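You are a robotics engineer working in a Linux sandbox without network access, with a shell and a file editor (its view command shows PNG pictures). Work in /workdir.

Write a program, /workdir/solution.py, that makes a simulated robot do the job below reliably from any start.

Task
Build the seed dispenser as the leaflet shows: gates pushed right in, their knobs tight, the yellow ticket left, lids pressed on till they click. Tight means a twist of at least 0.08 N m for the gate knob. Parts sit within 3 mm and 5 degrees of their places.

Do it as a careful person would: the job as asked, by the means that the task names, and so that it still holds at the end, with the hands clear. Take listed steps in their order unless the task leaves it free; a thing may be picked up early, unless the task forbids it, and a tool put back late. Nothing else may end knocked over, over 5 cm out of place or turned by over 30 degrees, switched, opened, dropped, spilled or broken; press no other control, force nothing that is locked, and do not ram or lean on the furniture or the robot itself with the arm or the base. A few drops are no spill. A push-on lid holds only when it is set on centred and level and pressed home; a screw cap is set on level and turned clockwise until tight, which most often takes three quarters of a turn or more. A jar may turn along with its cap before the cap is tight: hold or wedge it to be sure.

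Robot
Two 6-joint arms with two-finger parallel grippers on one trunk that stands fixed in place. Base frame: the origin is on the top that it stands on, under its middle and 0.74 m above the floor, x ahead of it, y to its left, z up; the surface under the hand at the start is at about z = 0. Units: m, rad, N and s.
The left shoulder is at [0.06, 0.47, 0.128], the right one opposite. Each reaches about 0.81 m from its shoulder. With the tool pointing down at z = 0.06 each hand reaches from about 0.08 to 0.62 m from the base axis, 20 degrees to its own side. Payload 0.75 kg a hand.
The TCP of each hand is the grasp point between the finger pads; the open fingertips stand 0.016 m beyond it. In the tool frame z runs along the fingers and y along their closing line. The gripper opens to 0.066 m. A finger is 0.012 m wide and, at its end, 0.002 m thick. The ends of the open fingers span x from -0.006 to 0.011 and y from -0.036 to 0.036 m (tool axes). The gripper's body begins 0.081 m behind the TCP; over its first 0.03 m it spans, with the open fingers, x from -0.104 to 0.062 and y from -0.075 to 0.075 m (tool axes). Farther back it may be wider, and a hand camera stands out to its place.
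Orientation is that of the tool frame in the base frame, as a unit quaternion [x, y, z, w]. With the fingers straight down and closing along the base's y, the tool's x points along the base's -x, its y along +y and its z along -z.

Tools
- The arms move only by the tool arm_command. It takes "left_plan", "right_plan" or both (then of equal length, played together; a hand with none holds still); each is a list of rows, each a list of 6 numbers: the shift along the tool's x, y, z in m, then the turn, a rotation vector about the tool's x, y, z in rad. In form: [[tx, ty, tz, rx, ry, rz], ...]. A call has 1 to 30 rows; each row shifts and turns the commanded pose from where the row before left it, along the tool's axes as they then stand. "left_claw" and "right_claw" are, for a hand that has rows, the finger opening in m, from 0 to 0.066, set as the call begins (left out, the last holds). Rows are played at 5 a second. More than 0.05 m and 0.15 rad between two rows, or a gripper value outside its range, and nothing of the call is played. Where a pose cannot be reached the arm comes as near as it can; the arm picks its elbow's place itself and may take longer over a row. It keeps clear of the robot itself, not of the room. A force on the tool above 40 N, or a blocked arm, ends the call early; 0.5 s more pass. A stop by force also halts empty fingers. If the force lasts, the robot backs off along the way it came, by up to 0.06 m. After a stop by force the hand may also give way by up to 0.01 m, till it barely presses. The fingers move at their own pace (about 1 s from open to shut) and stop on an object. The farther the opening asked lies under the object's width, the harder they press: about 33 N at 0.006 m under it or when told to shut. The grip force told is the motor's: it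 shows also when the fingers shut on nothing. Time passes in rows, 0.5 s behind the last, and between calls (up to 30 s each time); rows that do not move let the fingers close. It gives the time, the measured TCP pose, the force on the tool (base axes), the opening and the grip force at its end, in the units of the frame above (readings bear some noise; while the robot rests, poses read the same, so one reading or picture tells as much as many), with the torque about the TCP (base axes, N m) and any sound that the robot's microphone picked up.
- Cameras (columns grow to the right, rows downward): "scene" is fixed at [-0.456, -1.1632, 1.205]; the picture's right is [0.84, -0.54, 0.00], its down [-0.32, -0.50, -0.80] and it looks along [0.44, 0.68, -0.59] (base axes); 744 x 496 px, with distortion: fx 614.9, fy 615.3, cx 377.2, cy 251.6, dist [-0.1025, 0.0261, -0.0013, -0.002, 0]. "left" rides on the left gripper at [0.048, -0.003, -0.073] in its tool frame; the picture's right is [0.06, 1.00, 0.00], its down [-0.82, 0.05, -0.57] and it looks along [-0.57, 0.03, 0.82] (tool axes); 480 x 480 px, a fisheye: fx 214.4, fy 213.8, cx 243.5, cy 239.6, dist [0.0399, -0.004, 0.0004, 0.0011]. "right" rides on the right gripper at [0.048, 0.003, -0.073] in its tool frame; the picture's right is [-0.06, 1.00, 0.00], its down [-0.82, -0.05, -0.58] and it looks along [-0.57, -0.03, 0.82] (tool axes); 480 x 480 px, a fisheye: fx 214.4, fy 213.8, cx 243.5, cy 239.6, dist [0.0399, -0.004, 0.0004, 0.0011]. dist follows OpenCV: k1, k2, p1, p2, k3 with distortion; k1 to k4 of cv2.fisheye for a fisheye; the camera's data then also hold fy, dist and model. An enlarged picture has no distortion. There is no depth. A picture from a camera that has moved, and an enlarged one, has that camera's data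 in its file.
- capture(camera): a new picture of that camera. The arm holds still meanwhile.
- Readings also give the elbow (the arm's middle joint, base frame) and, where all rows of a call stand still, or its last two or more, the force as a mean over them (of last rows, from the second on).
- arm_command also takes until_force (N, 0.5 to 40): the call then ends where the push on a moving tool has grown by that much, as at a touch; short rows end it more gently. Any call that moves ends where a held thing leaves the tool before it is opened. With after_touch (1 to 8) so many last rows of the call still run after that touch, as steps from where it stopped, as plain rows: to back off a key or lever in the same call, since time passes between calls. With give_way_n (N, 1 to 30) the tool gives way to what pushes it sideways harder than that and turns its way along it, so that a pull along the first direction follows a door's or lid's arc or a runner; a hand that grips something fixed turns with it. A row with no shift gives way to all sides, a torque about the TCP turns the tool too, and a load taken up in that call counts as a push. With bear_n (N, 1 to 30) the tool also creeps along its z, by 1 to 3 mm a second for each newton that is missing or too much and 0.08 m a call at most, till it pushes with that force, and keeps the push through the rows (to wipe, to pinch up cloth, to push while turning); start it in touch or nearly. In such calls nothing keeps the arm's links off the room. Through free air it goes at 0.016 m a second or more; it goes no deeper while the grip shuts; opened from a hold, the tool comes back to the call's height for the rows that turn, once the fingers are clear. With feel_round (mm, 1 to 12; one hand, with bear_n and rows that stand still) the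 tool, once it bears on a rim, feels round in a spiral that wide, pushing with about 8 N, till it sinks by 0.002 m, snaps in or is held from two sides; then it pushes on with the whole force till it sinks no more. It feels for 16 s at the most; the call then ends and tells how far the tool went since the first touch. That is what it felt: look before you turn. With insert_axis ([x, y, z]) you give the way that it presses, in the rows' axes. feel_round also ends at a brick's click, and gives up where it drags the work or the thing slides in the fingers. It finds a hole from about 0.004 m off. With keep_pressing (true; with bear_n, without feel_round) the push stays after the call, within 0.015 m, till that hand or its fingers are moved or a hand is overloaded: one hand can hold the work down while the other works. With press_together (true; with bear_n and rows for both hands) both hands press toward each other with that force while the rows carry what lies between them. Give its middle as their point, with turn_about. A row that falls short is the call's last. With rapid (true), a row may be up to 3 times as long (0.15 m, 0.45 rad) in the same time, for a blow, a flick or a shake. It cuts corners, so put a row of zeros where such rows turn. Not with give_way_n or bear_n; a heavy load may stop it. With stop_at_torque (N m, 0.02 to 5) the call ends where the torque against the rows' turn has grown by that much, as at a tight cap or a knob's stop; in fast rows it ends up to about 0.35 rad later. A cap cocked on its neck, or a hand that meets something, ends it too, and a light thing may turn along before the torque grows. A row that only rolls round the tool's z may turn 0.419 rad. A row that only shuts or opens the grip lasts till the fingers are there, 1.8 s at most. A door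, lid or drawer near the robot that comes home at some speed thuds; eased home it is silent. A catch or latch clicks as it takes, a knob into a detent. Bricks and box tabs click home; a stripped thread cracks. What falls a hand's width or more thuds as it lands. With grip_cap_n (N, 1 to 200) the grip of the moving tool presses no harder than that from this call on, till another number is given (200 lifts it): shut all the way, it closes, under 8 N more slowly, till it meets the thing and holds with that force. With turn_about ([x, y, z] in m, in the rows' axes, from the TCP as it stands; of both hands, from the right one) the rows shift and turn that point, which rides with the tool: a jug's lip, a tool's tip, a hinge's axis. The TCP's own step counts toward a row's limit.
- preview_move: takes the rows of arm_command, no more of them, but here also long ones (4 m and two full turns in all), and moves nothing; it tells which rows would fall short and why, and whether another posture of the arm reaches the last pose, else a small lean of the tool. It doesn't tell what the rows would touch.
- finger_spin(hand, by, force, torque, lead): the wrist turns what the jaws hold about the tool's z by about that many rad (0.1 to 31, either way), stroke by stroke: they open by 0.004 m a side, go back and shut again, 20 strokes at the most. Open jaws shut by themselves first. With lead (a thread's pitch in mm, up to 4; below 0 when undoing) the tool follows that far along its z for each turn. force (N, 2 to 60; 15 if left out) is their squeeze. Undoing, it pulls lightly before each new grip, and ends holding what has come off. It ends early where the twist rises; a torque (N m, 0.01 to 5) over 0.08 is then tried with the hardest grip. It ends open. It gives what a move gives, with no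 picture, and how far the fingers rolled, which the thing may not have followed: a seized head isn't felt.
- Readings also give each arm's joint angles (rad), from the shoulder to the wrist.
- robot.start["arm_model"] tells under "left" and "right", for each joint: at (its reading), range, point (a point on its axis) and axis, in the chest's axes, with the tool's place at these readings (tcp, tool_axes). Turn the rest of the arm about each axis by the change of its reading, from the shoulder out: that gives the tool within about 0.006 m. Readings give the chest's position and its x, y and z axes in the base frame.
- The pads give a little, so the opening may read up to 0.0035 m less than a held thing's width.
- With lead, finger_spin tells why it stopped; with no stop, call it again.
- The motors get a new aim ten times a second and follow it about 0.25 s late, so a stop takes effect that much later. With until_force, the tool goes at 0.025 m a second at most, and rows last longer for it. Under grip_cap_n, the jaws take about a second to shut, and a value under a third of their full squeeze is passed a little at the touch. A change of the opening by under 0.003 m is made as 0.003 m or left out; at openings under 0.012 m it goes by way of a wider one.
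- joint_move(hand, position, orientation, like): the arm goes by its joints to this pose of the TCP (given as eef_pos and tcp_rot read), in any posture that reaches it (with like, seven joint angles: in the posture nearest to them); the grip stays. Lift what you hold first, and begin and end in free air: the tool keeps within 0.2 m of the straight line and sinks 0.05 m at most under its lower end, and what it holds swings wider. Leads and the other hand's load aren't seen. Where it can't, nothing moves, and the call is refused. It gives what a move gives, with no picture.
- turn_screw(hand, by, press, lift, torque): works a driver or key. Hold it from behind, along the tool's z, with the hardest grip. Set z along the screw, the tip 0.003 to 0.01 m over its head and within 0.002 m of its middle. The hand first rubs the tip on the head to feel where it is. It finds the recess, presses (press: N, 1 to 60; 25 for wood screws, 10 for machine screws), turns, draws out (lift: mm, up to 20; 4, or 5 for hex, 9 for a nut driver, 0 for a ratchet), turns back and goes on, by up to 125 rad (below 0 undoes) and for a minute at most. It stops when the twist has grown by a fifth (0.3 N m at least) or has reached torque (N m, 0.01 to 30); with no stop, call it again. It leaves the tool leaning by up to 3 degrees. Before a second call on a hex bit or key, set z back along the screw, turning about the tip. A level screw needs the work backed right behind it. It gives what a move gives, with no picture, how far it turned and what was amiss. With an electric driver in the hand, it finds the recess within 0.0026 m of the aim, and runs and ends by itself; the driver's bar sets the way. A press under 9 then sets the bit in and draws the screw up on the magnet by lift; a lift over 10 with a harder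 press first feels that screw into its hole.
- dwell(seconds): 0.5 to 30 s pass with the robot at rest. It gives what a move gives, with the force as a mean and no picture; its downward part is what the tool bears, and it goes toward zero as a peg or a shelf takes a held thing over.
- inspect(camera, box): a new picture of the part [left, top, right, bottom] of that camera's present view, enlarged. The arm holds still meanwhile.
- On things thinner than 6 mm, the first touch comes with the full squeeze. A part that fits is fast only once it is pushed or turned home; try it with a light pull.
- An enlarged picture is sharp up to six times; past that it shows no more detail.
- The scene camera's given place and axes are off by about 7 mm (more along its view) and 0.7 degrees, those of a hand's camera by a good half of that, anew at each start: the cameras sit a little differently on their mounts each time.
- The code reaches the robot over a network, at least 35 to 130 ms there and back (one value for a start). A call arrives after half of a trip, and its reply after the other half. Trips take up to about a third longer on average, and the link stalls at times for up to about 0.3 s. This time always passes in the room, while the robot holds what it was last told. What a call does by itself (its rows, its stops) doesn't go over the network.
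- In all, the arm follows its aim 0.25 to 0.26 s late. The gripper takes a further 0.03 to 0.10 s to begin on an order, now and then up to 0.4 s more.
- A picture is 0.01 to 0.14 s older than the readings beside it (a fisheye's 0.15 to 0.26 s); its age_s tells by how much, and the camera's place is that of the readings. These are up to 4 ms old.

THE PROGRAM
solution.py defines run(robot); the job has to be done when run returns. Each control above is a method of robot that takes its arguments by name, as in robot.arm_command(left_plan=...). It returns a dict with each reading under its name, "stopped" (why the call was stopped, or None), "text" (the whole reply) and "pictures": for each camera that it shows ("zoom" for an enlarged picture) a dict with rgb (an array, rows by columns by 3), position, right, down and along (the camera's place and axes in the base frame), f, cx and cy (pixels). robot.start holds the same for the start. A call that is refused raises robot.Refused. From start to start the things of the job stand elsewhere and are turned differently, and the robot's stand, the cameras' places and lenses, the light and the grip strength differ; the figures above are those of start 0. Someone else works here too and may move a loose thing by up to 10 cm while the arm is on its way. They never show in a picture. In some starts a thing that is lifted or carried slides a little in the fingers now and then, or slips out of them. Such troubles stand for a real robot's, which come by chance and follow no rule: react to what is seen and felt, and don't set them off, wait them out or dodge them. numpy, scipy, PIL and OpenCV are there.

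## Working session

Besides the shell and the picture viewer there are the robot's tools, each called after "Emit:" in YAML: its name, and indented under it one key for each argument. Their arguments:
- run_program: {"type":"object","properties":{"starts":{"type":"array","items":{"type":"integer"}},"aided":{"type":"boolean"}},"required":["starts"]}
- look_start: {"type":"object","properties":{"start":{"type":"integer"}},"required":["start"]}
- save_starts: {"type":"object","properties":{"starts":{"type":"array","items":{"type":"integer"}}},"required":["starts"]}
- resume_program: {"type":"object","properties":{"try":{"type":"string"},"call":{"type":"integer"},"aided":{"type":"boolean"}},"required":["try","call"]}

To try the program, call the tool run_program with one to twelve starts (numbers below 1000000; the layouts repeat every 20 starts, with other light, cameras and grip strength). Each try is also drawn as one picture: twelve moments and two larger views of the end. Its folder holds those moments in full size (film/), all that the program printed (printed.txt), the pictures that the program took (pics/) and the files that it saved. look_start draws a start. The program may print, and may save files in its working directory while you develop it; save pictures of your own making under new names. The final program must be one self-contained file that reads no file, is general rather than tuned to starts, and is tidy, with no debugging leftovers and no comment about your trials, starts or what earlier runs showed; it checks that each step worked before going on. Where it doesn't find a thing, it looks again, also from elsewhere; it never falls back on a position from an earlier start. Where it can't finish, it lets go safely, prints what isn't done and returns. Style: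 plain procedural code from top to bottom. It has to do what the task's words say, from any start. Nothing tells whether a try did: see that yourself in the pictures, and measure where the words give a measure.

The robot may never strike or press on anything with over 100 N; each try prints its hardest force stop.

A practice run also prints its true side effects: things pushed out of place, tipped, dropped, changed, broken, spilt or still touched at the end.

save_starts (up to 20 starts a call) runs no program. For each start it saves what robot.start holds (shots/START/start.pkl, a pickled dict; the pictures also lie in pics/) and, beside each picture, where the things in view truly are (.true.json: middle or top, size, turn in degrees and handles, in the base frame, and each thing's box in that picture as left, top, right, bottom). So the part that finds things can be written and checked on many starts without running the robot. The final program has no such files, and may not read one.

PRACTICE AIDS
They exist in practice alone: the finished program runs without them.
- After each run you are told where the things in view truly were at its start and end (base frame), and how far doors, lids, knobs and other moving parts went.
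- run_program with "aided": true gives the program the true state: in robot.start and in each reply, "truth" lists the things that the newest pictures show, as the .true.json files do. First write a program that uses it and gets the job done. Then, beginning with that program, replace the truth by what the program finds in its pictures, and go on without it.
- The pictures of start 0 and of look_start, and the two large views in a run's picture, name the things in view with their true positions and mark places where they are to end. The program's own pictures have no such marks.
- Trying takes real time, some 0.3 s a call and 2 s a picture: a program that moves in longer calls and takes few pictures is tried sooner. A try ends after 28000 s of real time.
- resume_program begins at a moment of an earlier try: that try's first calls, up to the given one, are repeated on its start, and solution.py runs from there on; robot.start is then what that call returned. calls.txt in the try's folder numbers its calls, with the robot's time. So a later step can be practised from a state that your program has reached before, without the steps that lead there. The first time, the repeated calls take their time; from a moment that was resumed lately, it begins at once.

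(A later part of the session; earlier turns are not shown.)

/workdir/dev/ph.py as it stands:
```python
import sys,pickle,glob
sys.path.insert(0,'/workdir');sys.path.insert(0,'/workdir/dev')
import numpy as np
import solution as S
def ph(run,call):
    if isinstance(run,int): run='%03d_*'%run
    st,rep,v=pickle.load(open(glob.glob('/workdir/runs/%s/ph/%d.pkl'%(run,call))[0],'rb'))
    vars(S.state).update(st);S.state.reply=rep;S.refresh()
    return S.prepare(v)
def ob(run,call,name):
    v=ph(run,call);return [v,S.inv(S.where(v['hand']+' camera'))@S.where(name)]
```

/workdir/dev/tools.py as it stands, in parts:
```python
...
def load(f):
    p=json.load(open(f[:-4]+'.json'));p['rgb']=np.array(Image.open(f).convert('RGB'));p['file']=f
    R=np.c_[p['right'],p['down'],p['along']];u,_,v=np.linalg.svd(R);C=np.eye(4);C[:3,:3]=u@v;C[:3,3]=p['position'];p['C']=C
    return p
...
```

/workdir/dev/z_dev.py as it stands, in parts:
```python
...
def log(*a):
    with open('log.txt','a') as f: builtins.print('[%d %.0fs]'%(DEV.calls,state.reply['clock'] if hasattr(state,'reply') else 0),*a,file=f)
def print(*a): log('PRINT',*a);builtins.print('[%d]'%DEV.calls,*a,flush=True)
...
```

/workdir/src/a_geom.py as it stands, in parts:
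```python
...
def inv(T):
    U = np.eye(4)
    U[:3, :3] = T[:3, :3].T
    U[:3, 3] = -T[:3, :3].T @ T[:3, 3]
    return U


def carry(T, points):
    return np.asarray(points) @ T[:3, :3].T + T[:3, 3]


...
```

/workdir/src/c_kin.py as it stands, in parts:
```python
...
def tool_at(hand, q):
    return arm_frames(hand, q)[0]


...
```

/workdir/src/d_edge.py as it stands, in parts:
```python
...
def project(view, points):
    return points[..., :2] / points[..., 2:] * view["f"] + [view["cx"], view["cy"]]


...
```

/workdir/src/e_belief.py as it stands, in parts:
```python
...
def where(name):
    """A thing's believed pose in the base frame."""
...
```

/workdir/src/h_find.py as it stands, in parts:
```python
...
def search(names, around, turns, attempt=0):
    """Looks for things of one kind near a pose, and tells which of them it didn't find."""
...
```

Emit:
resume_program:
  try: "030_start4"
  call: 514
  aided: true

```text
start 4: the program ran to its end; ended at 725 s after 29 calls; force stops 0; side effects: none; picture: runs/031_start4/film.png
truly, at the start (base frame, m): dispenser foot middle [0.421, 0.096, 0.018], turned -86.0 degrees; bin bracket middle [0.201, 0.285, 0.024], turned -73.0 degrees; spill pan middle [0.426, 0.278, 0.009], turned -3.0 degrees; spill grid middle [0.611, 0.258, 0.007], turned -102.0 degrees; side panel middle [0.441, 0.438, 0.062], turned -55.0 degrees; spout housing middle [0.372, -0.06, 0.032], turned -86.0 degrees; slide gate middle [0.244, 0.139, 0.014], turned -86.0 degrees; seed hopper middle [0.506, -0.075, 0.058], turned -87.0 degrees; hopper pane middle [0.471, -0.252, 0.037], turned -82.0 degrees; chia price ticket middle [0.393, -0.262, 0.029], turned -82.0 degrees; side panel middle [0.468, 0.399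, 0.062], turned -55.0 degrees; spout housing middle [0.361, -0.158, 0.032], turned -87.0 degrees; slide gate middle [0.217, 0.069, 0.014], turned -103.0 degrees; seed hopper middle [0.488, -0.163, 0.058], turned -86.0 degrees; hopper pane middle [0.511, -0.246, 0.037], turned -82.0 degrees; flax price ticket middle [0.433, -0.257, 0.029], turned -82.0 degrees
truly, at the end (base frame, m): dispenser foot middle [0.421, 0.096, 0.018], turned -86.0 degrees; bin bracket middle [0.421, 0.096, 0.123], turned -86.0 degrees; spill pan middle [0.421, 0.096, 0.021], turned 94.0 degrees; spill grid middle [0.421, 0.095, 0.023], turned -86.0 degrees; side panel middle [0.427, 0.012, 0.068], turned -86.0 degrees; spout housing middle [0.413, 0.14, 0.125], turned -86.0 degrees; slide gate middle [0.391, 0.138, 0.147], turned -85.0 degrees; seed hopper middle [0.506, -0.075, 0.058], turned -87.0 degrees; hopper pane middle [0.471, -0.252, 0.037], turned -82.0 degrees; chia price ticket middle [0.393, -0.262, 0.029], turned -82.0 degrees; side panel middle [0.415, 0.18, 0.068], turned -86.0 degrees; spout housing middle [0.419, 0.05, 0.127], turned -86.0 degrees; slide gate middle [0.367, 0.047, 0.145], turned -87.0 degrees; seed hopper middle [0.488, -0.163, 0.058], turned -86.0 degrees; hopper pane middle [0.511, -0.246, 0.037], turned -82.0 degrees; flax price ticket middle [0.433, -0.257, 0.029], turned -82.0 degrees
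, 'foot_top_z': [0.006, 0.051]}] [0.3638, 0.0402, 0.1738] 0.0 [0.983, 0.635, 0.0, 0.805, -0.07, 1.686, 2.704]
[527] rolled [{'name': 'dispenser foot', 'centre': [0.421, 0.096, 0.018], 'size': [0.2, 0.14, 0.036], 'yaw': -86.0, 'tilt': 0, 'foot_top_z': [0.0, 0.036]}, {'name': 'bin bracket', 'centre': [0.421, 0.096, 0.123], 'size': [0.188, 0.098, 0.048], 'yaw': -86.0, 'tilt': 0, 'foot_top_z': [0.099, 0.147]}, {'name': 'spill pan', 'centre': [0.421, 0.096, 0.021], 'size': [0.14, 0.1, 0.018], 'yaw': 94.0, 'tilt': 0, 'foot_top_z': [0.012, 0.03]}, {'name': 'spill grid', 'centre': [0.421, 0.095, 0.023], 'size': [0.133, 0.093, 0.013], 'yaw': -86.0, 'tilt': 0, 'foot_top_z': [0.016, 0.029]}, {'name': 'side panel', 'centre': [0.427, 0.012, 0.068], 'size': [0.012, 0.09, 0.112], 'yaw': -86.0, 'tilt': 0, 'foot_top_z': [0.012, 0.124]}, {'name': 'spout housing', 'centre': [0.413, 0.14, 0.125], 'size': [0.056, 0.066, 0.064], 'yaw': -86.0, 'tilt': 0, 'foot_top_z': [0.093, 0.157]}, {'name': 'slide gate', 'centre': [0.391, 0.138, 0.147], 'size': [0.04, 0.098, 0.027], 'yaw': -85.0, 'tilt': 0, 'foot_top_z': [0.133, 0.16]}, {'name': 'seed hopper', 'centre': [0.506, -0.075, 0.058], 'size': [0.058, 0.085, 0.115], 'yaw': -87.0, 'tilt': 0, 'foot_top_z': [0.0, 0.115]}, {'name': 'hopper pane', 'centre': [0.471, -0.252, 0.037], 'size': [0.051, 0.003, 0.062], 'yaw': -82.0, 'tilt': 2, 'foot_top_z': [0.006, 0.068]}, {'name': 'chia price ticket', 'centre': [0.393, -0.262, 0.029], 'size': [0.043, 0.003, 0.045], 'yaw': -82.0, 'tilt': 0, 'foot_top_z': [0.006, 0.051]}, {'name': 'side panel', 'centre': [0.415, 0.18, 0.068], 'size': [0.012, 0.09, 0.112], 'yaw': -86.0, 'tilt': 0, 'foot_top_z': [0.012, 0.124]}, {'name': 'spout housing', 'centre': [0.419, 0.05, 0.127], 'size': [0.056, 0.066, 0.064], 'yaw': -86.0,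 'tilt': 3, 'foot_top_z': [0.093, 0.16]}, {'name': 'slide gate', 'centre': [0.367, 0.047, 0.145], 'size': [0.04, 0.098, 0.027], 'yaw': -87.0, 'tilt': 4, 'foot_top_z': [0.128, 0.162]}, {'name': 'seed hopper', 'centre': [0.488, -0.163, 0.058], 'size': [0.058, 0.085, 0.115], 'yaw': -86.0, 'tilt': 0, 'foot_top_z': [0.0, 0.115]}, {'name': 'hopper pane', 'centre': [0.511, -0.246, 0.037], 'size': [0.051, 0.003, 0.062], 'yaw': -82.0, 'tilt': 2, 'foot_top_z': [0.006, 0.068]}, {'name': 'flax price ticket', 'centre': [0.433, -0.257, 0.029], 'size': [0.043, 0.003, 0.045], 'yaw': -82.0, 'tilt': 0, 'foot_top_z': [0.006, 0.051]}] [0.3629, 0.0409, 0.1738] 0.0 [0.983, 0.63, 0.0, 0.813, -0.07, 1.684, -2.686]
```

```bash
cd /workdir; python - <<'E'
import re
for l in open('runs/031_start4/printed.txt'):
    m=re.match(r'\[(\d+)\] (\w+) (\[\{.*\}\]) (.*)',l)
    if not m: print(l[:200]);continue
    t=eval(m.group(3))
    print(m.group(1),m.group(2),[(x['name'][:9],x['centre'],x['yaw'],x['tilt']) for x in t if x['name'] in('dispenser foot','slide gate','spout housing') and (x['centre'][1]<0.1)],m.group(4)[:34])
E
ls runs/031_start4/pics
```

```text
499 start [('dispenser', [0.421, 0.096, 0.018], -86.0, 0), ('spout hou', [0.42, 0.05, 0.125], -85.0, 0), ('slide gat', [0.397, 0.048, 0.147], -85.0, 1)] [0.363, 0.0417, 0.1772] 0.0249 [0.
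501 rolled [('dispenser', [0.421, 0.096, 0.018], -86.0, 0), ('spout hou', [0.42, 0.05, 0.125], -85.0, 0), ('slide gat', [0.397, 0.048, 0.147], -84.0, 2)] [0.3634, 0.0423, 0.1773] 0.0252 [0
503 relaxed [('dispenser', [0.421, 0.096, 0.018], -86.0, 0), ('spout hou', [0.421, 0.048, 0.125], -84.0, 0), ('slide gat', [0.399, 0.046, 0.148], -83.0, 1)] [0.365, 0.0392, 0.1788] 0.0249 [0.
506 open [('dispenser', [0.421, 0.096, 0.018], -86.0, 0), ('spout hou', [0.42, 0.051, 0.125], -85.0, 0), ('slide gat', [0.398, 0.049, 0.147], -84.0, 1)] [0.3662, 0.0358, 0.1787] 0.0381 [0
508 back [('dispenser', [0.421, 0.096, 0.018], -86.0, 0), ('spout hou', [0.418, 0.048, 0.128], -85.0, 4), ('slide gat', [0.377, 0.044, 0.147], -84.0, 5)] [0.377, 0.0428, 0.18] 0.0375 [0.96
512 shut [('dispenser', [0.421, 0.096, 0.018], -86.0, 0), ('spout hou', [0.419, 0.051, 0.125], -86.0, 0), ('slide gat', [0.376, 0.047, 0.146], -85.0, 1)] [0.3641, 0.0416, 0.1742] 0.0 [0.98
514 rolled [('dispenser', [0.421, 0.096, 0.018], -86.0, 0), ('spout hou', [0.419, 0.05, 0.125], -87.0, 0), ('slide gat', [0.375, 0.049, 0.146], -89.0, 1)] [0.3634, 0.0411, 0.1745] 0.0 [0.98
516 relaxed [('dispenser', [0.421, 0.096, 0.018], -86.0, 0), ('spout hou', [0.419, 0.05, 0.125], -87.0, 0), ('slide gat', [0.375, 0.049, 0.146], -89.0, 1)] [0.367, 0.0358, 0.1803] 0.0 [0.981
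519 open [('dispenser', [0.421, 0.096, 0.018], -86.0, 0), ('spout hou', [0.419, 0.05, 0.125], -87.0, 0), ('slide gat', [0.375, 0.049, 0.146], -89.0, 1)] [0.3668, 0.0355, 0.1801] 0.0381 [0
521 back [('dispenser', [0.421, 0.096, 0.018], -86.0, 0), ('spout hou', [0.419, 0.049, 0.126], -85.0, 1), ('slide gat', [0.369, 0.043, 0.146], -83.0, 3)] [0.3708, 0.0384, 0.1793] 0.0378 [0
525 shut [('dispenser', [0.421, 0.096, 0.018], -86.0, 0), ('spout hou', [0.419, 0.05, 0.127], -86.0, 3), ('slide gat', [0.367, 0.047, 0.145], -87.0, 4)] [0.3638, 0.0402, 0.1738] 0.0 [0.98
527 rolled [('dispenser', [0.421, 0.096, 0.018], -86.0, 0), ('spout hou', [0.419, 0.05, 0.127], -86.0, 3), ('slide gat', [0.367, 0.047, 0.145], -87.0, 4)] [0.3629, 0.0409, 0.1738] 0.0 [0.98
565_scene.json
565_scene.png
567_scene.json
567_scene.png
569_scene.json
569_scene.png
572_scene.json
572_scene.png
574_scene.json
574_scene.png
578_scene.json
578_scene.png
580_scene.json
580_scene.png
582_scene.json
582_scene.png
585_scene.json
585_scene.png
587_scene.json
587_scene.png
591_scene.json
591_scene.png
593_scene.json
593_scene.png
```

```bash
cd /tmp/w; python - <<'E'
import sys;sys.path.insert(0,'/workdir/dev')
from ph import *
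import re
np.set_printoptions(precision=2,suppress=True,linewidth=200)
for s in (2,3,4,5,6,7,8,10,11,12):
    mv=pickle.load(open('/workdir/runs/030_start%d/moves.pkl'%s,'rb'))
    out=[]
    for lo,hi in((0,300),(300,520),(700,1200)):
        D=[]
        for c,h,q0,q,aim,F,M in mv:
            if h=='left' and lo<c<hi:
                A,B=S.tool_at(h,aim),S.tool_at(h,q)
                D.append(np.r_[(A[:3,3]-B[:3,3])*1e3,np.degrees(aim-q)])
        if D: out.append(np.median(D,0).round(1))
    print(s,*out)
    ext=[(c,round(q[2],2),np.degrees(aim-q)[[1,2,4]].round(1).tolist()) for c,h,q0,q,aim,F,M in mv if h=='left' and q[2]<0.8]
    print('    ',ext[:3],len(ext))
E
```

```text
2 [-0.4  0.1 -1.2  0.1  0.2  0.1 -0.1 -0.2  0. ] [-0.4  0.2 -0.3 -0.1  0.1  0.   0.3 -0.2 -0.2] [-0.2  0.2  0.1  0.  -0.   0.  -0.  -0.1 -0.5]
     [(76, np.float64(0.75), [0.1, 0.1, 0.1]), (80, np.float64(0.78), [-1.7, 0.9, -0.5]), (81, np.float64(0.78), [-1.9, 1.4, -1.0])] 10
3 [-0.2  1.  -0.4 -0.   0.1  0.  -0.1  0.   0.1] [ 0.6  0.2 -0.4 -0.1 -0.   0.1  0.2 -0.1 -0. ]
     [(194, np.float64(0.63), [0.1, -0.6, 0.5])] 1
4 [ 0.7  1.8 -1.8 -0.2  0.   0.4 -0.2 -0.5  0.1] [ 0.9  2.2 -2.7 -0.3  0.   0.7  0.2 -0.8 -0.3] [ 2.6 -0.7 -0.3  0.1  0.   0.2 -0.4 -0.5  0.2]
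     [(75, np.float64(0.75), [-0.5, 1.0, -0.8]), (92, np.float64(0.79), [-1.4, -0.0, -0.0]), (300, np.float64(0.78), [-0.4, 1.3, -1.1])] 26
5 [-0.3  0.5 -0.6  0.   0.   0.2 -0.1 -0.2  0. ] [-1.5  1.3 -0.1 -0.  -0.   0.3  0.4  0.  -0.1] [-1.7 -1.1  0.9  0.2 -0.   0.   0.1 -0.3 -0.3]
     [(77, np.float64(0.73), [0.2, -0.2, 0.0]), (81, np.float64(0.73), [-1.3, 1.5, -1.0]), (86, np.float64(0.8), [-0.1, 0.9, -0.9])] 10
6 [-0.6  0.1 -0.9  0.1  0.2  0.2 -0.1 -0.2  0. ] [-1.4 -0.9 -1.4  0.1  0.4  0.   0.4 -0.1 -0.2] [-0.4 -0.2  5.8 -0.  -0.3 -0.2  0.1 -0.2  0. ]
     [(75, np.float64(0.76), [-0.6, 0.9, -0.7]), (79, np.float64(0.8), [-1.7, 1.5, -0.9]), (574, np.float64(0.73), [0.4, -0.2, -0.1])] 3
7 [ 0.7  0.7 -1.1 -0.1  0.2  0.1 -0.1 -0.3  0.1] [ 1.6  0.4 -0.5 -0.4  0.3 -0.1  0.3 -0.2 -0.4] [-0.2  0.2 -0.3  0.   0.1  0.  -0.  -0.1 -0.5]
     [(800, np.float64(0.72), [-0.2, 0.6, -1.0]), (804, np.float64(0.76), [-1.7, 1.1, -1.0]), (805, np.float64(0.78), [-1.8, 0.7, -0.7])] 4
8 [-0.   1.6  0.  -0.1 -0.1  0.4 -0.2 -0.3  0.1] [-1.   1.8 -0.4 -0.1 -0.2  0.7  0.2 -0.5 -0.2] [-0.5 -0.1  3.  -0.2  0.  -0.1  0.4  0.  -0.2]
     [(278, np.float64(0.77), [-2.2, 1.2, -0.7]), (563, np.float64(0.77), [0.6, -0.7, 0.4]), (979, np.float64(0.66), [0.7, -1.1, 0.6])] 10
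10 [-0.5  0.6 -1.7  0.   0.1  0.4 -0.2 -0.3  0.1] [-0.3  0.4 -1.7 -0.   0.2  0.2  0.1 -0.3 -0.1] [-1.8 -0.9  0.4  0.1  0.1  0.1  0.4 -0.  -0.5]
     [(277, np.float64(0.77), [-0.6, 1.2, -0.6])] 1
11 [-1.   0.2  0.1  0.  -0.2  0.4  0.1 -0.3  0.1] [-1.5  0.4  0.4 -0.1 -0.4  0.6  0.6 -0.5 -0.3] [-2.  -0.4  0.7  0.2 -0.   0.1  0.1 -0.1 -0.6]
     [(329, np.float64(0.78), [-0.6, 0.6, -0.6]), (1099, np.float64(0.64), [0.0, -0.3, 0.1]), (1102, np.float64(0.63), [-0.3, 0.2, -0.1])] 12
12 [-0.1 -0.1 -0.8  0.1  0.1  0.1 -0.3 -0.3  0.2] [-2.  -1.4 -1.3  0.2  0.1  0.2  0.2 -0.6  0.1] [-1.7  0.3  0.4 -0.  -0.1  0.4  0.2 -0.2 -0.3]
     [(729, np.float64(0.79), [0.5, -0.9, 0.1])] 1
```

```bash
cd /tmp/w; grep -n "SEARCH\|guesses" /workdir/runs/030_start0/log.txt | sed -n 18,26p | cut -c1-200; ls /workdir/runs/030_start0/ph | sort -n | tr '\n' ' ' | cut -c1-400; grep "SEARCH.*lid" /workdir/runs/030_start11/log.txt; grep -h "GRASP.*\(lid\|knob\)" /workdir/runs/030_start*/log.txt | awk -F'[][]' '{print $6}' | awk '$1<140{print $1,$2}' | tr '\n' ';'; ls /workdir/runs/030_start11/ck
```

```text
54:[50 62s] SEARCH ['hopper 1', 'hopper 2'] [421. -71.   0.] left []
58:[52 65s]   guesses ['0.53/1.0@406,-234,15', '0.40/0.9@408,-236,19', '0.32/1.0@366,-245,15', '0.31/1.0@448,-223,14', '0.30/1.0@428,-229,14', '0.28/1.0@369,-252,21']
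60:[53 65s] SEARCH ['rack'] [ 382. -209.    0.] left []
64:[55 70s]   guesses ['0.76/1.0@160,-70,11', '0.70/1.0@185,42,-8', '0.70/0.9@185,42,-9', '0.37/1.0@190,67,-9', '0.33/1.0@139,-74,11', '0.24/1.0@156,-44,10']
67:[57 70s] SEARCH ['lid 1', 'lid 2'] [163.   1.   0.] left []
71:[59 73s]   guesses ['0.66/1.0@222,-178,0']
73:[60 73s] SEARCH ['knob 1', 'knob 2'] [ 163. -100.    0.] left ['knob 2']
77:[62 76s]   guesses ['0.82/1.0@79,-68,10', '0.82/1.0@79,-68,-19']
78:[62 76s] SEARCH ['knob 2'] [ 163. -100.    0.] left ['knob 2']
4.pkl 7.pkl 13.pkl 16.pkl 20.pkl 21.pkl 23.pkl 24.pkl 26.pkl 27.pkl 29.pkl 30.pkl 32.pkl 33.pkl 35.pkl 36.pkl 37.pkl 40.pkl 42.pkl 44.pkl 45.pkl 46.pkl 48.pkl 49.pkl 50.pkl 52.pkl 53.pkl 55.pkl 56.pkl 57.pkl 59.pkl 60.pkl 62.pkl 64.pkl 66.pkl 68.pkl 70.pkl 71.pkl 72.pkl 74.pkl 76.pkl 78.pkl 80.pkl 82.pkl 84.pkl 86.pkl 88.pkl 90.pkl 92.pkl 94.pkl 96.pkl 98.pkl 100.pkl 102.pkl 104.pkl 105.pkl 106.pk
[56 72s] SEARCH ['lid 1', 'lid 2'] [161.  -5.   0.] left ['lid 2']
[58 75s] SEARCH ['lid 2'] [161.  -5.   0.] left ['lid 2']
[66 79s] SEARCH ['lid 2'] [31. -5.  0.] left ['lid 2']
[68 83s] SEARCH ['lid 2'] [ 161. -135.    0.] left ['lid 2']
[70 88s] SEARCH ['lid 2'] [161. 125.   0.] left ['lid 2']
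[72 92s] SEARCH ['lid 2'] [291.  -5.   0.] left ['lid 2']
[74 98s] SEARCH ['lid 2'] [  31. -135.    0.] left ['lid 2']
[76 102s] SEARCH ['lid 2'] [ 31. 125.   0.] left ['lid 2']
[78 106s] SEARCH ['lid 2'] [ 291. -135.    0.] left ['lid 2']
[80 110s] SEARCH ['lid 2'] [291. 125.   0.] left ['lid 2']
[82 114s] SEARCH ['lid 2'] [ 161. -265.    0.] left ['lid 2']
[84 118s] SEARCH ['lid 2'] [161. 255.   0.] left ['lid 2']
[88 122s] SEARCH ['lid 2'] [421.  -5.   0.] left ['lid 2']
[90 127s] SEARCH ['lid 2'] [  31. -265.    0.] left ['lid 2']
[92 131s] SEARCH ['lid 2'] [ 31. 255.   0.] left ['lid 2']
[94 135s] SEARCH ['lid 2'] [ 291. -265.    0.] left ['lid 2']
[98 139s] SEARCH ['lid 2'] [291. 255.   0.] left ['lid 2']
[102 142s] SEARCH ['lid 2'] [ 421. -135.    0.] left ['lid 2']
[104 146s] SEARCH ['lid 2'] [421. 125.   0.] left ['lid 2']
[106 150s] SEARCH ['lid 2'] [ 421. -265.    0.] left ['lid 2']
[109 153s] SEARCH ['lid 2'] [421. 255.   0.] left []
139. -175.;102. -150.;135. -182.;135. -177.;89. -129.;1000.pkl
1030.pkl
1052.pkl
1065.pkl
1095.pkl
1101.pkl
1106.pkl
1111.pkl
1116.pkl
113.pkl
128.pkl
166.pkl
181.pkl
204.pkl
209.pkl
229.pkl
254.pkl
266.pkl
292.pkl
305.pkl
327.pkl
339.pkl
361.pkl
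374.pkl
391.pkl
408.pkl
427.pkl
450.pkl
464.pkl
490.pkl
503.pkl
529.pkl
544.pkl
624.pkl
662.pkl
747.pkl
761.pkl
783.pkl
818.pkl
840.pkl
872.pkl
893.pkl
926.pkl
947.pkl
978.pkl
```

```bash
cd /tmp/w; grep -h "sd \[30" /workdir/runs/030_start*/log.txt | awk '{k=$6; for(i=1;i<=NF;i++) if($i ~ /^m=/) print k, substr($i,3)}' | sort | awk '{a[$1]=a[$1]" "$2} END{for(k in a) print k,a[k]}'; python - <<'E'
import sys;sys.path.insert(0,'/workdir/dev')
from ph import *
from PIL import Image
ims=[]
for run,c in (('030_start0',59),('030_start0',62),('030_start11',58),('030_start11',66)):
    v=ph(run,c);im=v['rgb'].copy();C=S.inv(S.where(v['hand']+' camera'))
    for r,z,col in((0.045,0.0,(255,0,0)),(0.02,0.1,(0,255,0))):
        P=np.array([(0.02+r*np.cos(a),r*np.sin(a),z) for a in np.linspace(0,6.28,60)])
        for x,y in S.project(v,S.carry(C,P)).astype(int):
            if 0<=x<480 and 0<=y<480: im[y,x]=col
    ims.append(im[::-1,::-1])
Image.fromarray(np.hstack(ims)).save('/tmp/a.png')
E
```

```text
pan  0.77 0.78
grid  0.47 0.48 0.50 0.51 0.55 0.55 0.55 0.55 0.56 0.56 0.57
hopper  0.47 0.47 0.48 0.48 0.49 0.49 0.50 0.50 0.52 0.52 0.53 0.54 0.54 0.54 0.54 0.56 0.56 0.57 0.57 0.57 0.58 0.58 0.59 0.59 0.60 0.61
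block  0.61 0.62 0.65 0.69 0.70 0.71 0.71 0.73 0.73 0.75 0.76 0.78
lid  0.43 0.62 0.63 0.63 0.65 0.66 0.66 0.66 0.68 0.68 0.68 0.72 0.73 0.74 0.74 0.75 0.75 0.76 0.76 0.77 0.77 0.79 0.79 0.81
gate  0.60 0.61 0.62 0.65 0.66 0.66 0.67 0.70 0.70 0.71 0.72 0.75 0.76 0.76 0.77 0.77 0.78 0.79 0.79 0.79 0.79
panel  0.43 0.43 0.45 0.46 0.46
spout  0.52 0.55 0.55 0.58 0.58 0.60 0.61 0.61 0.62 0.62 0.62 0.63 0.63 0.63 0.63 0.64 0.65 0.65 0.65 0.65 0.66 0.67 0.68 0.68
knob  0.43 0.48 0.49 0.58 0.63 0.67 0.67 0.68 0.70 0.70 0.70 0.70 0.71 0.71 0.71 0.73 0.73 0.73 0.74 0.74 0.75 0.75 0.76 0.76
bracket  0.52 0.54 0.55 0.55 0.55 0.56 0.56 0.57 0.57 0.58 0.58 0.62
rack  0.42 0.42 0.43 0.44 0.46 0.46 0.46 0.47 0.47 0.48 0.48 0.49
```

View /tmp/a.png

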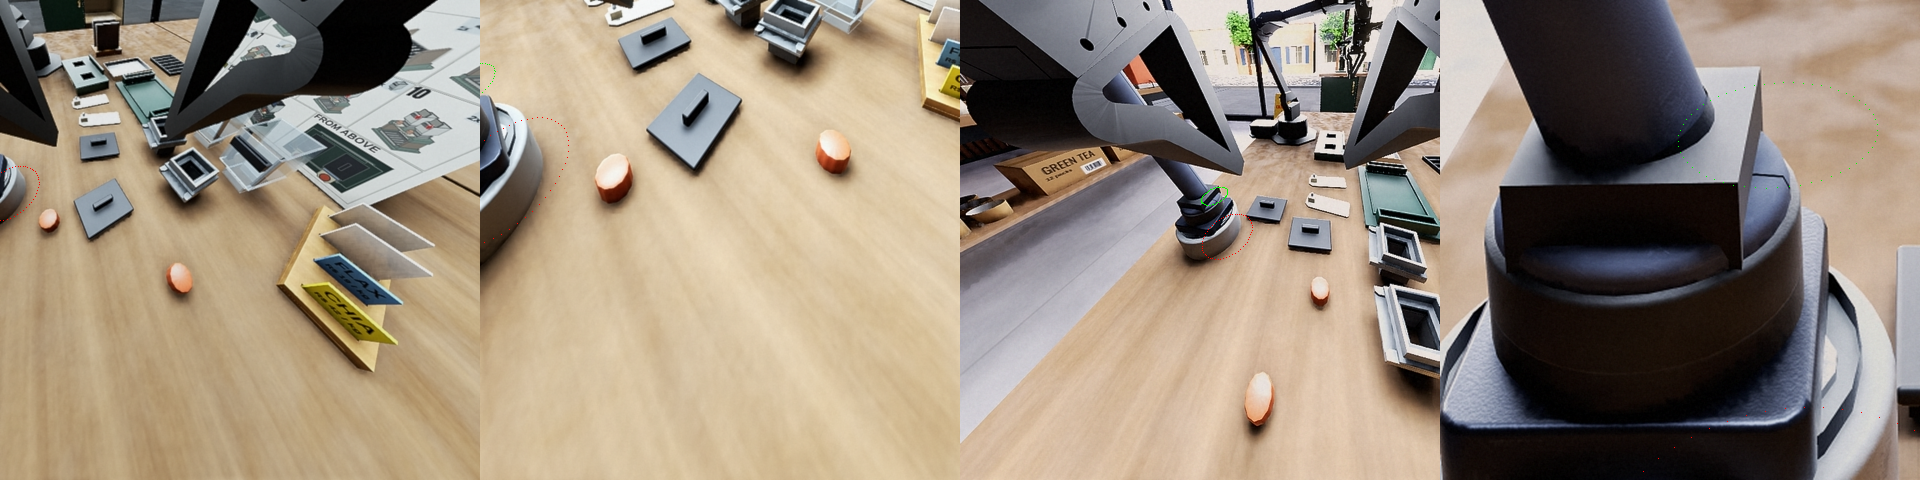

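```bash
cd /tmp/w; python - <<'E'
import sys;sys.path.insert(0,'/workdir/dev')
from ph import *
from PIL import Image
import cv2
ims=[]
for run,c in (('030_start0',62),('030_start11',58),('030_start11',74),('030_start11',76)):
    v=ph(run,c);im=cv2.resize((255*(v['rgb']/255)**.6).astype(np.uint8),None,fx=2,fy=2,interpolation=cv2.INTER_CUBIC);C=S.inv(S.where(v['hand']+' camera'))
    for r,z,col in((0.05,0.0,(255,0,0)),(0.05,0.03,(255,0,0)),(0.035,0.09,(0,255,0)),(0.02,0.16,(0,255,255))):
        P=np.array([(r*np.cos(a),r*np.sin(a),z) for a in np.linspace(0,6.28,60)])
        for x,y in (2*S.project(v,S.carry(C,P))).astype(int): cv2.circle(im,(int(x),int(y)),1,col,-1)
    u=(2*S.project(v,S.carry(C,(0,0,0.05)))).astype(int).clip(230,730)
    ims.append(im[u[1]-230:u[1]+230,u[0]-230:u[0]+230][::-1,::-1])
Image.fromarray(np.hstack(ims)).save('/tmp/a.png')
E
```

```text
(no output)
```

View /tmp/a.png

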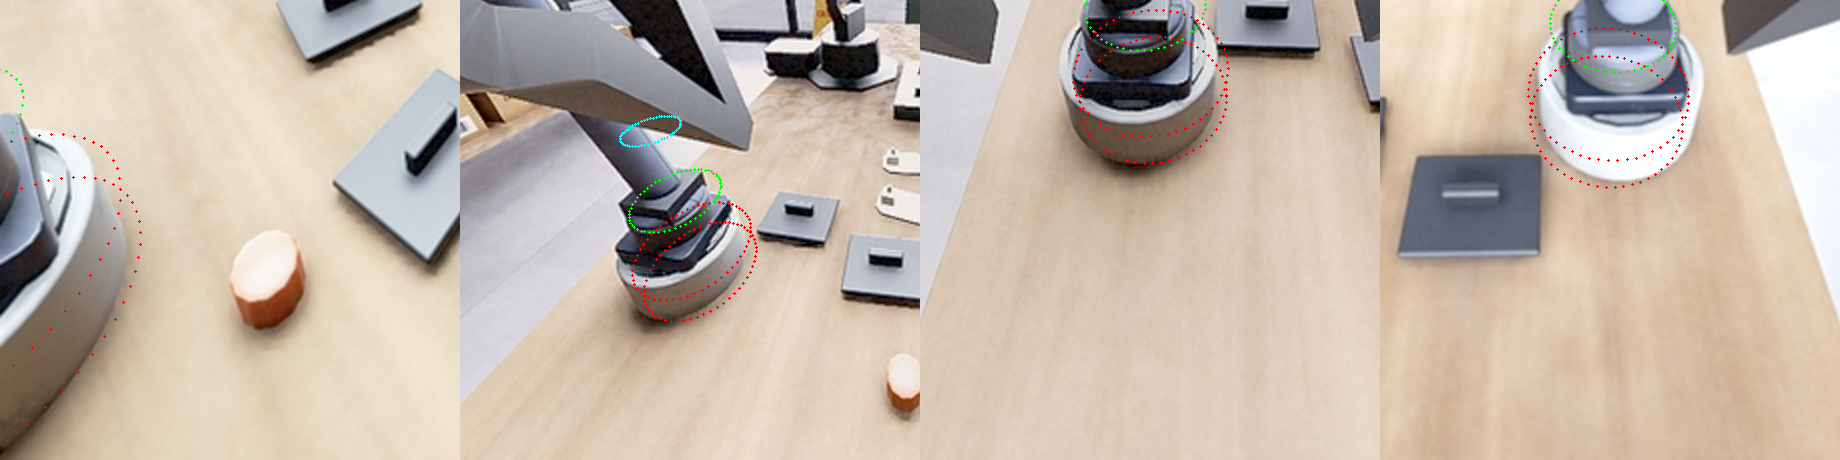

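```bash
cd /workdir/runs; cat > /workdir/dev/stats.py <<'E'
import re,sys,glob,numpy as np,collections
np.set_printoptions(precision=1,suppress=True,linewidth=200)
fin=collections.defaultdict(list);unseen=collections.Counter();ent=collections.defaultdict(list);shift=[];pre=collections.defaultdict(list)
for d in sum([glob.glob('/workdir/runs/%s_start*'%r) for r in sys.argv[1:]],[]):
    L=open(d+'/log.txt').read().split('\n');last=None;lastmv=None
    for i,l in enumerate(L):
        m=re.search(r'LOOK (\w+).* (True|False) go (\S+) aside \[(.*?)\] turn \[(.*?)\]',l)
        if m:
            last=m
            if m.group(2)=='False': unseen[m.group(1)]+=1
        m2=re.search(r'mv go (\S+)',l)
        if m2: lastmv=float(m2.group(1))
        if 'CHECKPOINT done' in l or 'not in its place' in l:
            fin[last.group(1)].append([float(last.group(3)),np.linalg.norm(np.array(last.group(4).split(),float)),np.linalg.norm(np.array(last.group(5).split(),float)),last.group(2)=='True',lastmv])
        m=re.search(r'ENTER (\w+).* (True|False)',l)
        if m and 'ENTER' not in L[i-1]: ent[m.group(1)].append(m.group(2)=='True')
        if 'SHIFTED' in l: shift.append(d.split('/')[-1]+l)
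for k,v in fin.items():
    v=np.array(v);print(k.ljust(8),len(v),'go',np.percentile(v[:,0],[0,10,50,90,100]),'aside',np.percentile(v[:,1],[50,90,100]),'turn',np.percentile(v[:,2],[50,90,100]),'seen',int(v[:,3].sum()),'unseen any',unseen[k],'enter %d/%d'%(sum(ent[k]),len(ent[k])),'held go',np.percentile(v[:,4],[0,50,90,100]))
print('\n'.join(shift))
E
python /workdir/dev/stats.py 030
```

```text
panel    21 go [-0.2  0.1  0.5  1.   1.1] aside [0.8 1.1 1.9] turn [0.4 0.6 0.7] seen 21 unseen any 0 enter 21/36 held go [0.  0.6 0.9 1. ]
pan      11 go [-1.2 -0.4  0.9  1.1  1.4] aside [0.8 2.5 4. ] turn [0.5 0.8 2.8] seen 11 unseen any 0 enter 11/14 held go [-0.3  0.5  1.1  2.1]
grid     12 go [-0.4 -0.1  0.9  2.1 10.8] aside [0.7 2.1 4.4] turn [1.  1.7 7.4] seen 12 unseen any 0 enter 12/18 held go [ 0.1  1.4  3.  10. ]
bracket  9 go [-0.6 -0.5 -0.4 -0.1  0. ] aside [0.6 1.1 1.6] turn [0.7 1.  1.1] seen 9 unseen any 0 enter 9/9 held go [-0.4  0.1  0.9  1.1]
spout    18 go [-0.1  0.   0.3  0.7  0.8] aside [0.6 1.2 1.3] turn [0.3 0.8 1.3] seen 18 unseen any 0 enter 18/18 held go [-0.1  1.2  1.7  2.3]
gate     18 go [-0.7 -0.5 -0.2  0.2  0.4] aside [0.7 0.9 1. ] turn [0.7 1.1 1.6] seen 18 unseen any 0 enter 18/18 held go [-1.  -0.1  0.4  0.6]
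knob     16 go [-0.8 -0.4  0.   1.   1.2] aside [0.4 0.7 0.8] turn [1.5 3.  3.5] seen 16 unseen any 0 enter 17/17 held go [1.4 3.5 5.3 6. ]
hopper   13 go [-0.1  0.1  0.4  0.7  0.9] aside [0.5 0.7 1. ] turn [0.6 0.7 0.7] seen 13 unseen any 0 enter 13/15 held go [0.2 0.7 1.3 1.8]
pane     11 go [-2.3  0.1  0.7  0.9  0.9] aside [0.3 0.5 3.2] turn [0.2 0.4 0.4] seen 11 unseen any 0 enter 11/12 held go [16.2 17.8 19.1 21.5]
ticket   9 go [-0.2 -0.   0.3  0.6  0.8] aside [0.5 0.8 1.3] turn [1.7 3.6 3.7] seen 9 unseen any 0 enter 9/9 held go [-0.2  0.4  0.6  0.8]
lid      5 go [0.4 0.5 1.4 1.5 1.6] aside [0.5 0.7 0.8] turn [0.9 1.3 1.3] seen 5 unseen any 0 enter 5/5 held go [0.4 1.  1.5 1.6]
030_start6[181 216s]   SHIFTED pan [-0.4  0.7 -6.5  0.7  1.3  0.1]
030_start6[204 252s]   SHIFTED grid [-0.5  0.6 -1.8  1.1  0.3  0.1]
030_start10[257 316s]   SHIFTED bracket [ 10.7  -0.   -2.5  -0.  -17.5   0.1]
030_start10[261 327s]   SHIFTED bracket [  2.4  -0.    2.6  -0.3 -11.8   0.1]
030_start10[1014 1450s]   SHIFTED lid 1 [-2.4  0.2  1.   0.7 -2.   0.1]
030_start11[1016 1481s]   SHIFTED ticket 1 [ 0.4 -4.5 -0.7 -6.4 -0.4 -0.5]
030_start3[281 363s]   SHIFTED grid [-3.9 -0.2  3.6 -0.2  0.7  0.1]
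030_start3[290 370s]   SHIFTED grid [ 0.1  0.   0.   0.3 -2.3 -0. ]
030_start3[311 388s]   SHIFTED grid [ 2.5  0.4  0.8  1.  -6.8  1.1]
030_start12[1088 1542s]   SHIFTED lid 2 [-0.6  0.5  2.2  0.9 -0.3  0.1]
030_start7[484 614s]   SHIFTED gate 2 [ 0.6  0.4 -1.7  0.7  0.1 -0. ]
```

```bash
cd /workdir/runs; grep -h "ENTER panel.*False" 030_start*/log.txt | cut -c1-120 | head -32; awk '/holding panel/,/done panel/' 030_start11/log.txt | grep -v accept | head -64 | cut -c1-160
```

```text
[126 160s] ENTER panel 2 False go 24.4 aside [ 0.5 -1.7  0. ] turn [-0.5 -0.5 -0.2]
[129 161s] ENTER panel 2 False go 24.3 aside [ 0.4 -1.6  0. ] turn [-0.5 -0.5 -0.1]
[142 171s] ENTER panel 2 False go 24.2 aside [ 1.1 -2.4  0. ] turn [-0.6 -1.  -0.1]
[145 172s] ENTER panel 2 False go 24.1 aside [ 0.9 -2.1  0. ] turn [-0.5 -0.8  0. ]
[142 198s] ENTER panel 1 False go 22.5 aside [-0.3 -0.2  0. ] turn [-0.1 -0.  -0.2]
[145 199s] ENTER panel 1 False go 22.3 aside [ 0.5 -0.3  0. ] turn [-0.1 -0.2 -0.2]
[88 110s] ENTER panel 1 False go 21.9 aside [-0.4 -0.4  0. ] turn [-0. -0. -0.]
[125 156s] ENTER panel 1 False go 23.8 aside [ 2.8 -0.7  0. ] turn [-0.7 -0.8  0.1]
[128 156s] ENTER panel 1 False go 23.7 aside [ 2.3 -0.1  0. ] turn [-0.6 -0.7  0.1]
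[88 108s] ENTER panel 1 False go 22.3 aside [0.2 0.  0. ] turn [-0.   0.1  0.1]
[91 109s] ENTER panel 1 False go 23.2 aside [ 0.8 -2.4  0. ] turn [-0.1 -0.1 -0.3]
[126 152s] ENTER panel 2 False go 22.8 aside [ 1.2 -0.9  0. ] turn [-0.2 -0.3 -0.1]
[129 153s] ENTER panel 2 False go 22.9 aside [0.9 0.2 0. ] turn [ 0.  -0.3 -0.1]
[88 104s] ENTER panel 1 False go 22.4 aside [ 0.5 -0.5  0. ] turn [-0.2 -0.1 -0.2]
[91 106s] ENTER panel 1 False go 22.2 aside [ 0.3 -0.5  0. ] turn [-0.2 -0.2 -0. ]
[128 177s] CHECKPOINT holding panel 1 call 128 real 240 cpu 23
[129 184s]     mv go 41.2 aside [1.8 4.3 0. ] turn [0.7 0.3 0.2] F [-3.7, 4.8, -2.1] M [-0.09, -0.09, 0.0] e [ 0.4 -0.4  0.1  0.2 -0.4  0.2] op 11.2
[132 190s]   LOOK panel 1 True go 40.9 aside [2.7 3.2 0. ] turn [0.9 0.2 0.3]
[133 192s]     mv go 30.6 aside [0.6 1.7 0. ] turn [0.8 0.4 0.2] F [6.5, -7.8, 1.1] M [0.13, 0.0, 0.0] e [ 0.4 -2.   0.7  0.4 -0.7 -0.1] op 11.2
[134 192s]     mv go 32.8 aside [-0.5 -0.7  0. ] turn [0.2 0.2 0. ] F [6.2, -7.5, 1.1] M [0.11, 0.01, 0.02] e [ 0.4 -1.8  0.4  0.3 -0.3  0.1] op 11.2
[136 192s]   LOOK panel 1 True go 32.5 aside [-0.4 -0.5  0. ] turn [0.3 0.1 0. ]
[137 194s]     mv go 31.3 aside [-0.6 -0.2  0. ] turn [ 0.3  0.1 -0.2] F [5.3, -8.3, 0.4] M [0.07, 0.09, 0.02] e [ 0.2 -1.7  0.5  0.3 -0.5  0. ] op 11.2
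[138 194s]     mv go 29.2 aside [ 0.  -0.1  0. ] turn [ 0.2  0.  -0.2] F [4.9, -6.7, -0.2] M [0.09, 0.13, 0.01] e [ 0.2 -1.7  0.7  0.4 -0.7  0.1] op 11.2
[139 195s]     mv go 26.6 aside [-0.1 -0.5  0. ] turn [ 0.2 -0.  -0.3] F [4.6, -7.3, -0.4] M [0.08, 0.1, -0.01] e [ 0.1 -1.7  0.8  0.4 -0.8  0.3] op 11.2
[140 196s]     mv go 22.5 aside [-0.4 -0.3  0. ] turn [ 0.1 -0.  -0.2] F [5.9, -7.4, 0.1] M [0.12, 0.05, 0.0] e [ 0.1 -1.7  0.5  0.3 -0.4  0.3] op 11.2
[141 197s]     mv go 22.4 aside [-0.5 -0.1  0. ] turn [-0.1  0.  -0.2] F [6.0, -7.1, 0.4] M [0.1, 0.02, 0.02] e [ 0.1 -1.5  0.3  0.2 -0.3  0.2] op 11.2
[142 198s]     mv go 22.5 aside [-0.3 -0.2  0. ] turn [-0.1 -0.  -0.2] F [2.8, -3.5, -0.5] M [0.12, 0.01, -0.01] e [ 0.1 -1.4  0.5  0.2 -0.6  0.1] op 11.2
[142 198s] ENTER panel 1 False go 22.5 aside [-0.3 -0.2  0. ] turn [-0.1 -0.  -0.2]
[143 199s]     mv go 22.2 aside [ 0.6 -0.2  0. ] turn [-0.2 -0.2 -0.2] F [-3.0, 4.0, -1.9] M [-0.05, -0.1, 0.01] e [ 0.   0.  -0.1  0.3 -0.2  0.2] op 11.2
[145 199s]   LOOK panel 1 True go 22.3 aside [ 0.5 -0.3  0. ] turn [-0.1 -0.2 -0.2]
[145 199s] ENTER panel 1 False go 22.3 aside [ 0.5 -0.3  0. ] turn [-0.1 -0.2 -0.2]
[146 201s]     mv go 43.5 aside [-0.  -0.1  0. ] turn [0.1 0.1 0.2] F [-4.9, 4.7, -2.4] M [-0.08, -0.11, -0.02] e [ 0.  -0.2  0.1  0.3 -0.3  0.1] op 11.2
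[148 201s]   LOOK panel 1 True go 43.6 aside [ 0.2 -0.   0. ] turn [0.2 0.1 0.2]
[149 203s]     mv go 35.0 aside [ 0.3 -0.6  0. ] turn [0.2 0.1 0. ] F [3.6, -6.3, 0.5] M [0.04, 0.08, 0.02] e [-0.  -1.4  0.6  0.3 -0.5 -0.1] op 11.2
[150 204s]     mv go 33.1 aside [ 0.8 -0.9  0. ] turn [ 0.2 -0.1 -0.1] F [4.4, -5.0, 0.4] M [0.07, 0.11, -0.01] e [-0.1 -1.6  0.8  0.4 -0.6  0. ] op 11.2
[152 204s]   LOOK panel 1 True go 32.9 aside [ 0.7 -0.5  0. ] turn [ 0.3 -0.  -0.1]
[153 205s]     mv go 26.5 aside [-1.   1.5  0. ] turn [ 0.6  0.3 -0.1] F [5.5, -7.5, 0.4] M [0.09, 0.05, -0.01] e [-0.  -1.8  0.5  0.4 -0.5  0.2] op 11.2
[154 206s]     mv go 28.9 aside [-0.6 -0.4  0. ] turn [ 0.2  0.1 -0.1] F [2.6, -3.6, -0.2] M [0.06, 0.12, -0.02] e [-0.1 -1.6  0.4  0.3 -0.7  0.2] op 11.2
[155 207s]     mv go 26.3 aside [ 0.8 -1.1  0. ] turn [ 0.  -0.1 -0.1] F [4.0, -6.4, 0.7] M [0.06, 0.13, -0.01] e [-0.1 -1.5  0.5  0.4 -0.4 -0. ] op 11.2
[156 208s]     mv go 22.5 aside [-0.1  0.2  0. ] turn [ 0.1 -0.1 -0.1] F [4.5, -7.1, 1.4] M [0.05, 0.11, 0.01] e [-0.1 -1.6  0.4  0.4 -0.3 -0.1] op 11.2
[157 208s]     mv go 22.6 aside [-0.1  0.3  0. ] turn [ 0.1 -0.1 -0.1] F [3.3, -3.8, -1.5] M [-0.02, 0.05, 0.03] e [-0.1 -1.5  0.2  0.4 -0.3 -0. ] op 11.2
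[158 209s]     mv go 17.9 aside [-0.3 -0.   0. ] turn [ 0.   0.1 -0.1] F [-0.3, 0.5, 0.7] M [-0.08, -0.05, 0.03] e [-0.  -0.1  0.1  0.2 -0.1  0.1] op 11.2
[158 209s] ENTER panel 1 True go 17.9 aside [-0.3 -0.   0. ] turn [ 0.   0.1 -0.1]
[158 209s] ENTER panel 1 True go 17.9 aside [-0.3 -0.   0. ] turn [ 0.   0.1 -0.1]
[159 211s]     mv go 0.0 aside [ 0.2 -0.3  0. ] turn [0.3 0.  0.1] F [1.9, -0.2, 8.3] M [0.17, 0.28, 0.0] e [-0.1 -0.3  0.7  0.2 -0.5  0.1] op 11.2
[160 213s]     mv go -0.1 aside [ 1.3 -1.4  0. ] turn [-0.3 -0.6  0.1] F [-1.4, 1.4, 15.7] M [0.33, 0.32, 0.06] e [-0.1  0.6  0.9  0.3 -0.8 -0.1] op 11.2
[161 214s]     mv go 0.1 aside [ 1.3 -1.5  0. ] turn [-0.3 -0.6  0.2] F [-0.5, -0.8, 5.4] M [0.09, 0.31, 0.02] e [-0.   0.  -0.   0.2 -0.4  0.1] op 11.2
[166 218s]   LOOK panel 1 True go 0.2 aside [1.  0.1 0. ] turn [ 0.1 -0.2  0.2]
[166 218s] CHECKPOINT done panel -1 call 166 real 304 cpu 26
[181 241s] CHECKPOINT holding panel 2 call 181 real 328 cpu 26
[182 245s]     mv go 42.9 aside [0.7 2.2 0. ] turn [0.1 0.  0.2] F [-3.3, 2.5, -1.7] M [-0.04, -0.09, -0.01] e [ 0.3  0.  -0.2  0.   0.2  0.1] op 11.2
[186 254s]   LOOK panel 2 True go 43.0 aside [0.3 2.1 0. ] turn [-0.1  0.2 -0. ]
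[187 256s]     mv go 38.5 aside [ 1.8 -0.6  0. ] turn [-0.3 -0.1 -0.1] F [0.5, -0.5, 0.5] M [0.05, 0.11, 0.0] e [ 0.5  0.   0.5 -0.  -0.1  0.6] op 11.2
[188 257s]     mv go 31.7 aside [-1.1 -0.2  0. ] turn [-0.2  0.1 -0.1] F [1.7, -0.8, 0.7] M [0.07, 0.11, -0.01] e [ 0.4 -0.1  0.4 -0.1 -0.1  0.6] op 11.2
[190 257s]   LOOK panel 2 True go 31.6 aside [-1.3 -0.4  0. ] turn [-0.3  0.2 -0.1]
[191 258s]     mv go 30.1 aside [-0.8  0.3  0. ] turn [-0.   0.2  0.1] F [0.2, -0.1, 1.3] M [0.06, 0.13, 0.01] e [ 0.1  0.1  0.4  0.1 -0.2  0.2] op 11.2
[192 259s]     mv go 28.1 aside [-0.4  0.1  0. ] turn [0.1 0.3 0.1] F [-1.0, 0.7, -0.2] M [0.04, 0.12, -0.01] e [ 0.1  0.   0.4  0.1 -0.4  0.1] op 11.2
[193 260s]     mv go 26.9 aside [ 0.9 -1.   0. ] turn [-0.1  0.1  0. ] F [0.9, -0.1, 1.8] M [0.04, 0.12, 0.01] e [ 0.1  0.1  0.6  0.1 -0.4  0.1] op 11.2
[194 260s]     mv go 23.8 aside [-0.2 -0.2  0. ] turn [0.  0.2 0. ] F [2.2, -2.4, 0.7] M [0.07, 0.15, -0.02] e [ 0.  -0.9  0.7  0.1 -0.5  0. ] op 11.2
[195 261s]     mv go 22.5 aside [-0.5 -0.6  0. ] turn [-0.   0.1  0.1] F [-1.4, 0.6, 5.2] M [0.11, 0.15, -0.01] e [-0.1  0.1  0.7  0.1 -0.5 -0.2] op 11.2
[196 262s]     mv go 18.6 aside [-0.4 -1.   0. ] turn [ 0.1  0.1 -0. ] F [-0.3, -0.4, 2.2] M [0.06, 0.21, 0.02] e [-0.3 -0.   0.7  0.1 -0.4 -0.3] op 11.2
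[196 262s] ENTER panel 2 True go 18.6 aside [-0.4 -1.   0. ] turn [ 0.1  0.1 -0. ]
[196 262s] ENTER panel 2 True go 18.6 aside [-0.4 -1.   0. ] turn [ 0.1  0.1 -0. ]
[197 264s]     mv go 0.5 aside [ 0.4 -0.9  0. ] turn [-0.1 -0.1 -0. ] F [0.4, -2.1, 10.5] M [0.09, 0.34, 0.02] e [-0.3  0.   0.8  0.1 -0.3 -0.3] op 11.2
[198 265s]     mv go 0.2 aside [ 1.6 -1.9  0. ] turn [-0.5 -0.7 -0. ] F [-2.7, 1.3, 18.6] M [0.23, 0.35, 0.02] e [-0.4  1.1  1.1  0.1 -0.9 -0.3] op 11.2
[199 267s]     mv go 0.5 aside [ 1.6 -1.8  0. ] turn [-0.5 -0.8  0. ] F [-3.0, 1.4, 2.4] M [-0.23, 0.06, 0.01] e [-0.   0.   0.   0.1  0.1 -0.1] op 11.2
[204 271s]   LOOK panel 2 True go 0.7 aside [0.7 0.6 0. ] turn [ 0.  -0.1 -0.1]
[204 271s] CHECKPOINT done panel 1 call 204 real 371 cpu 28
```

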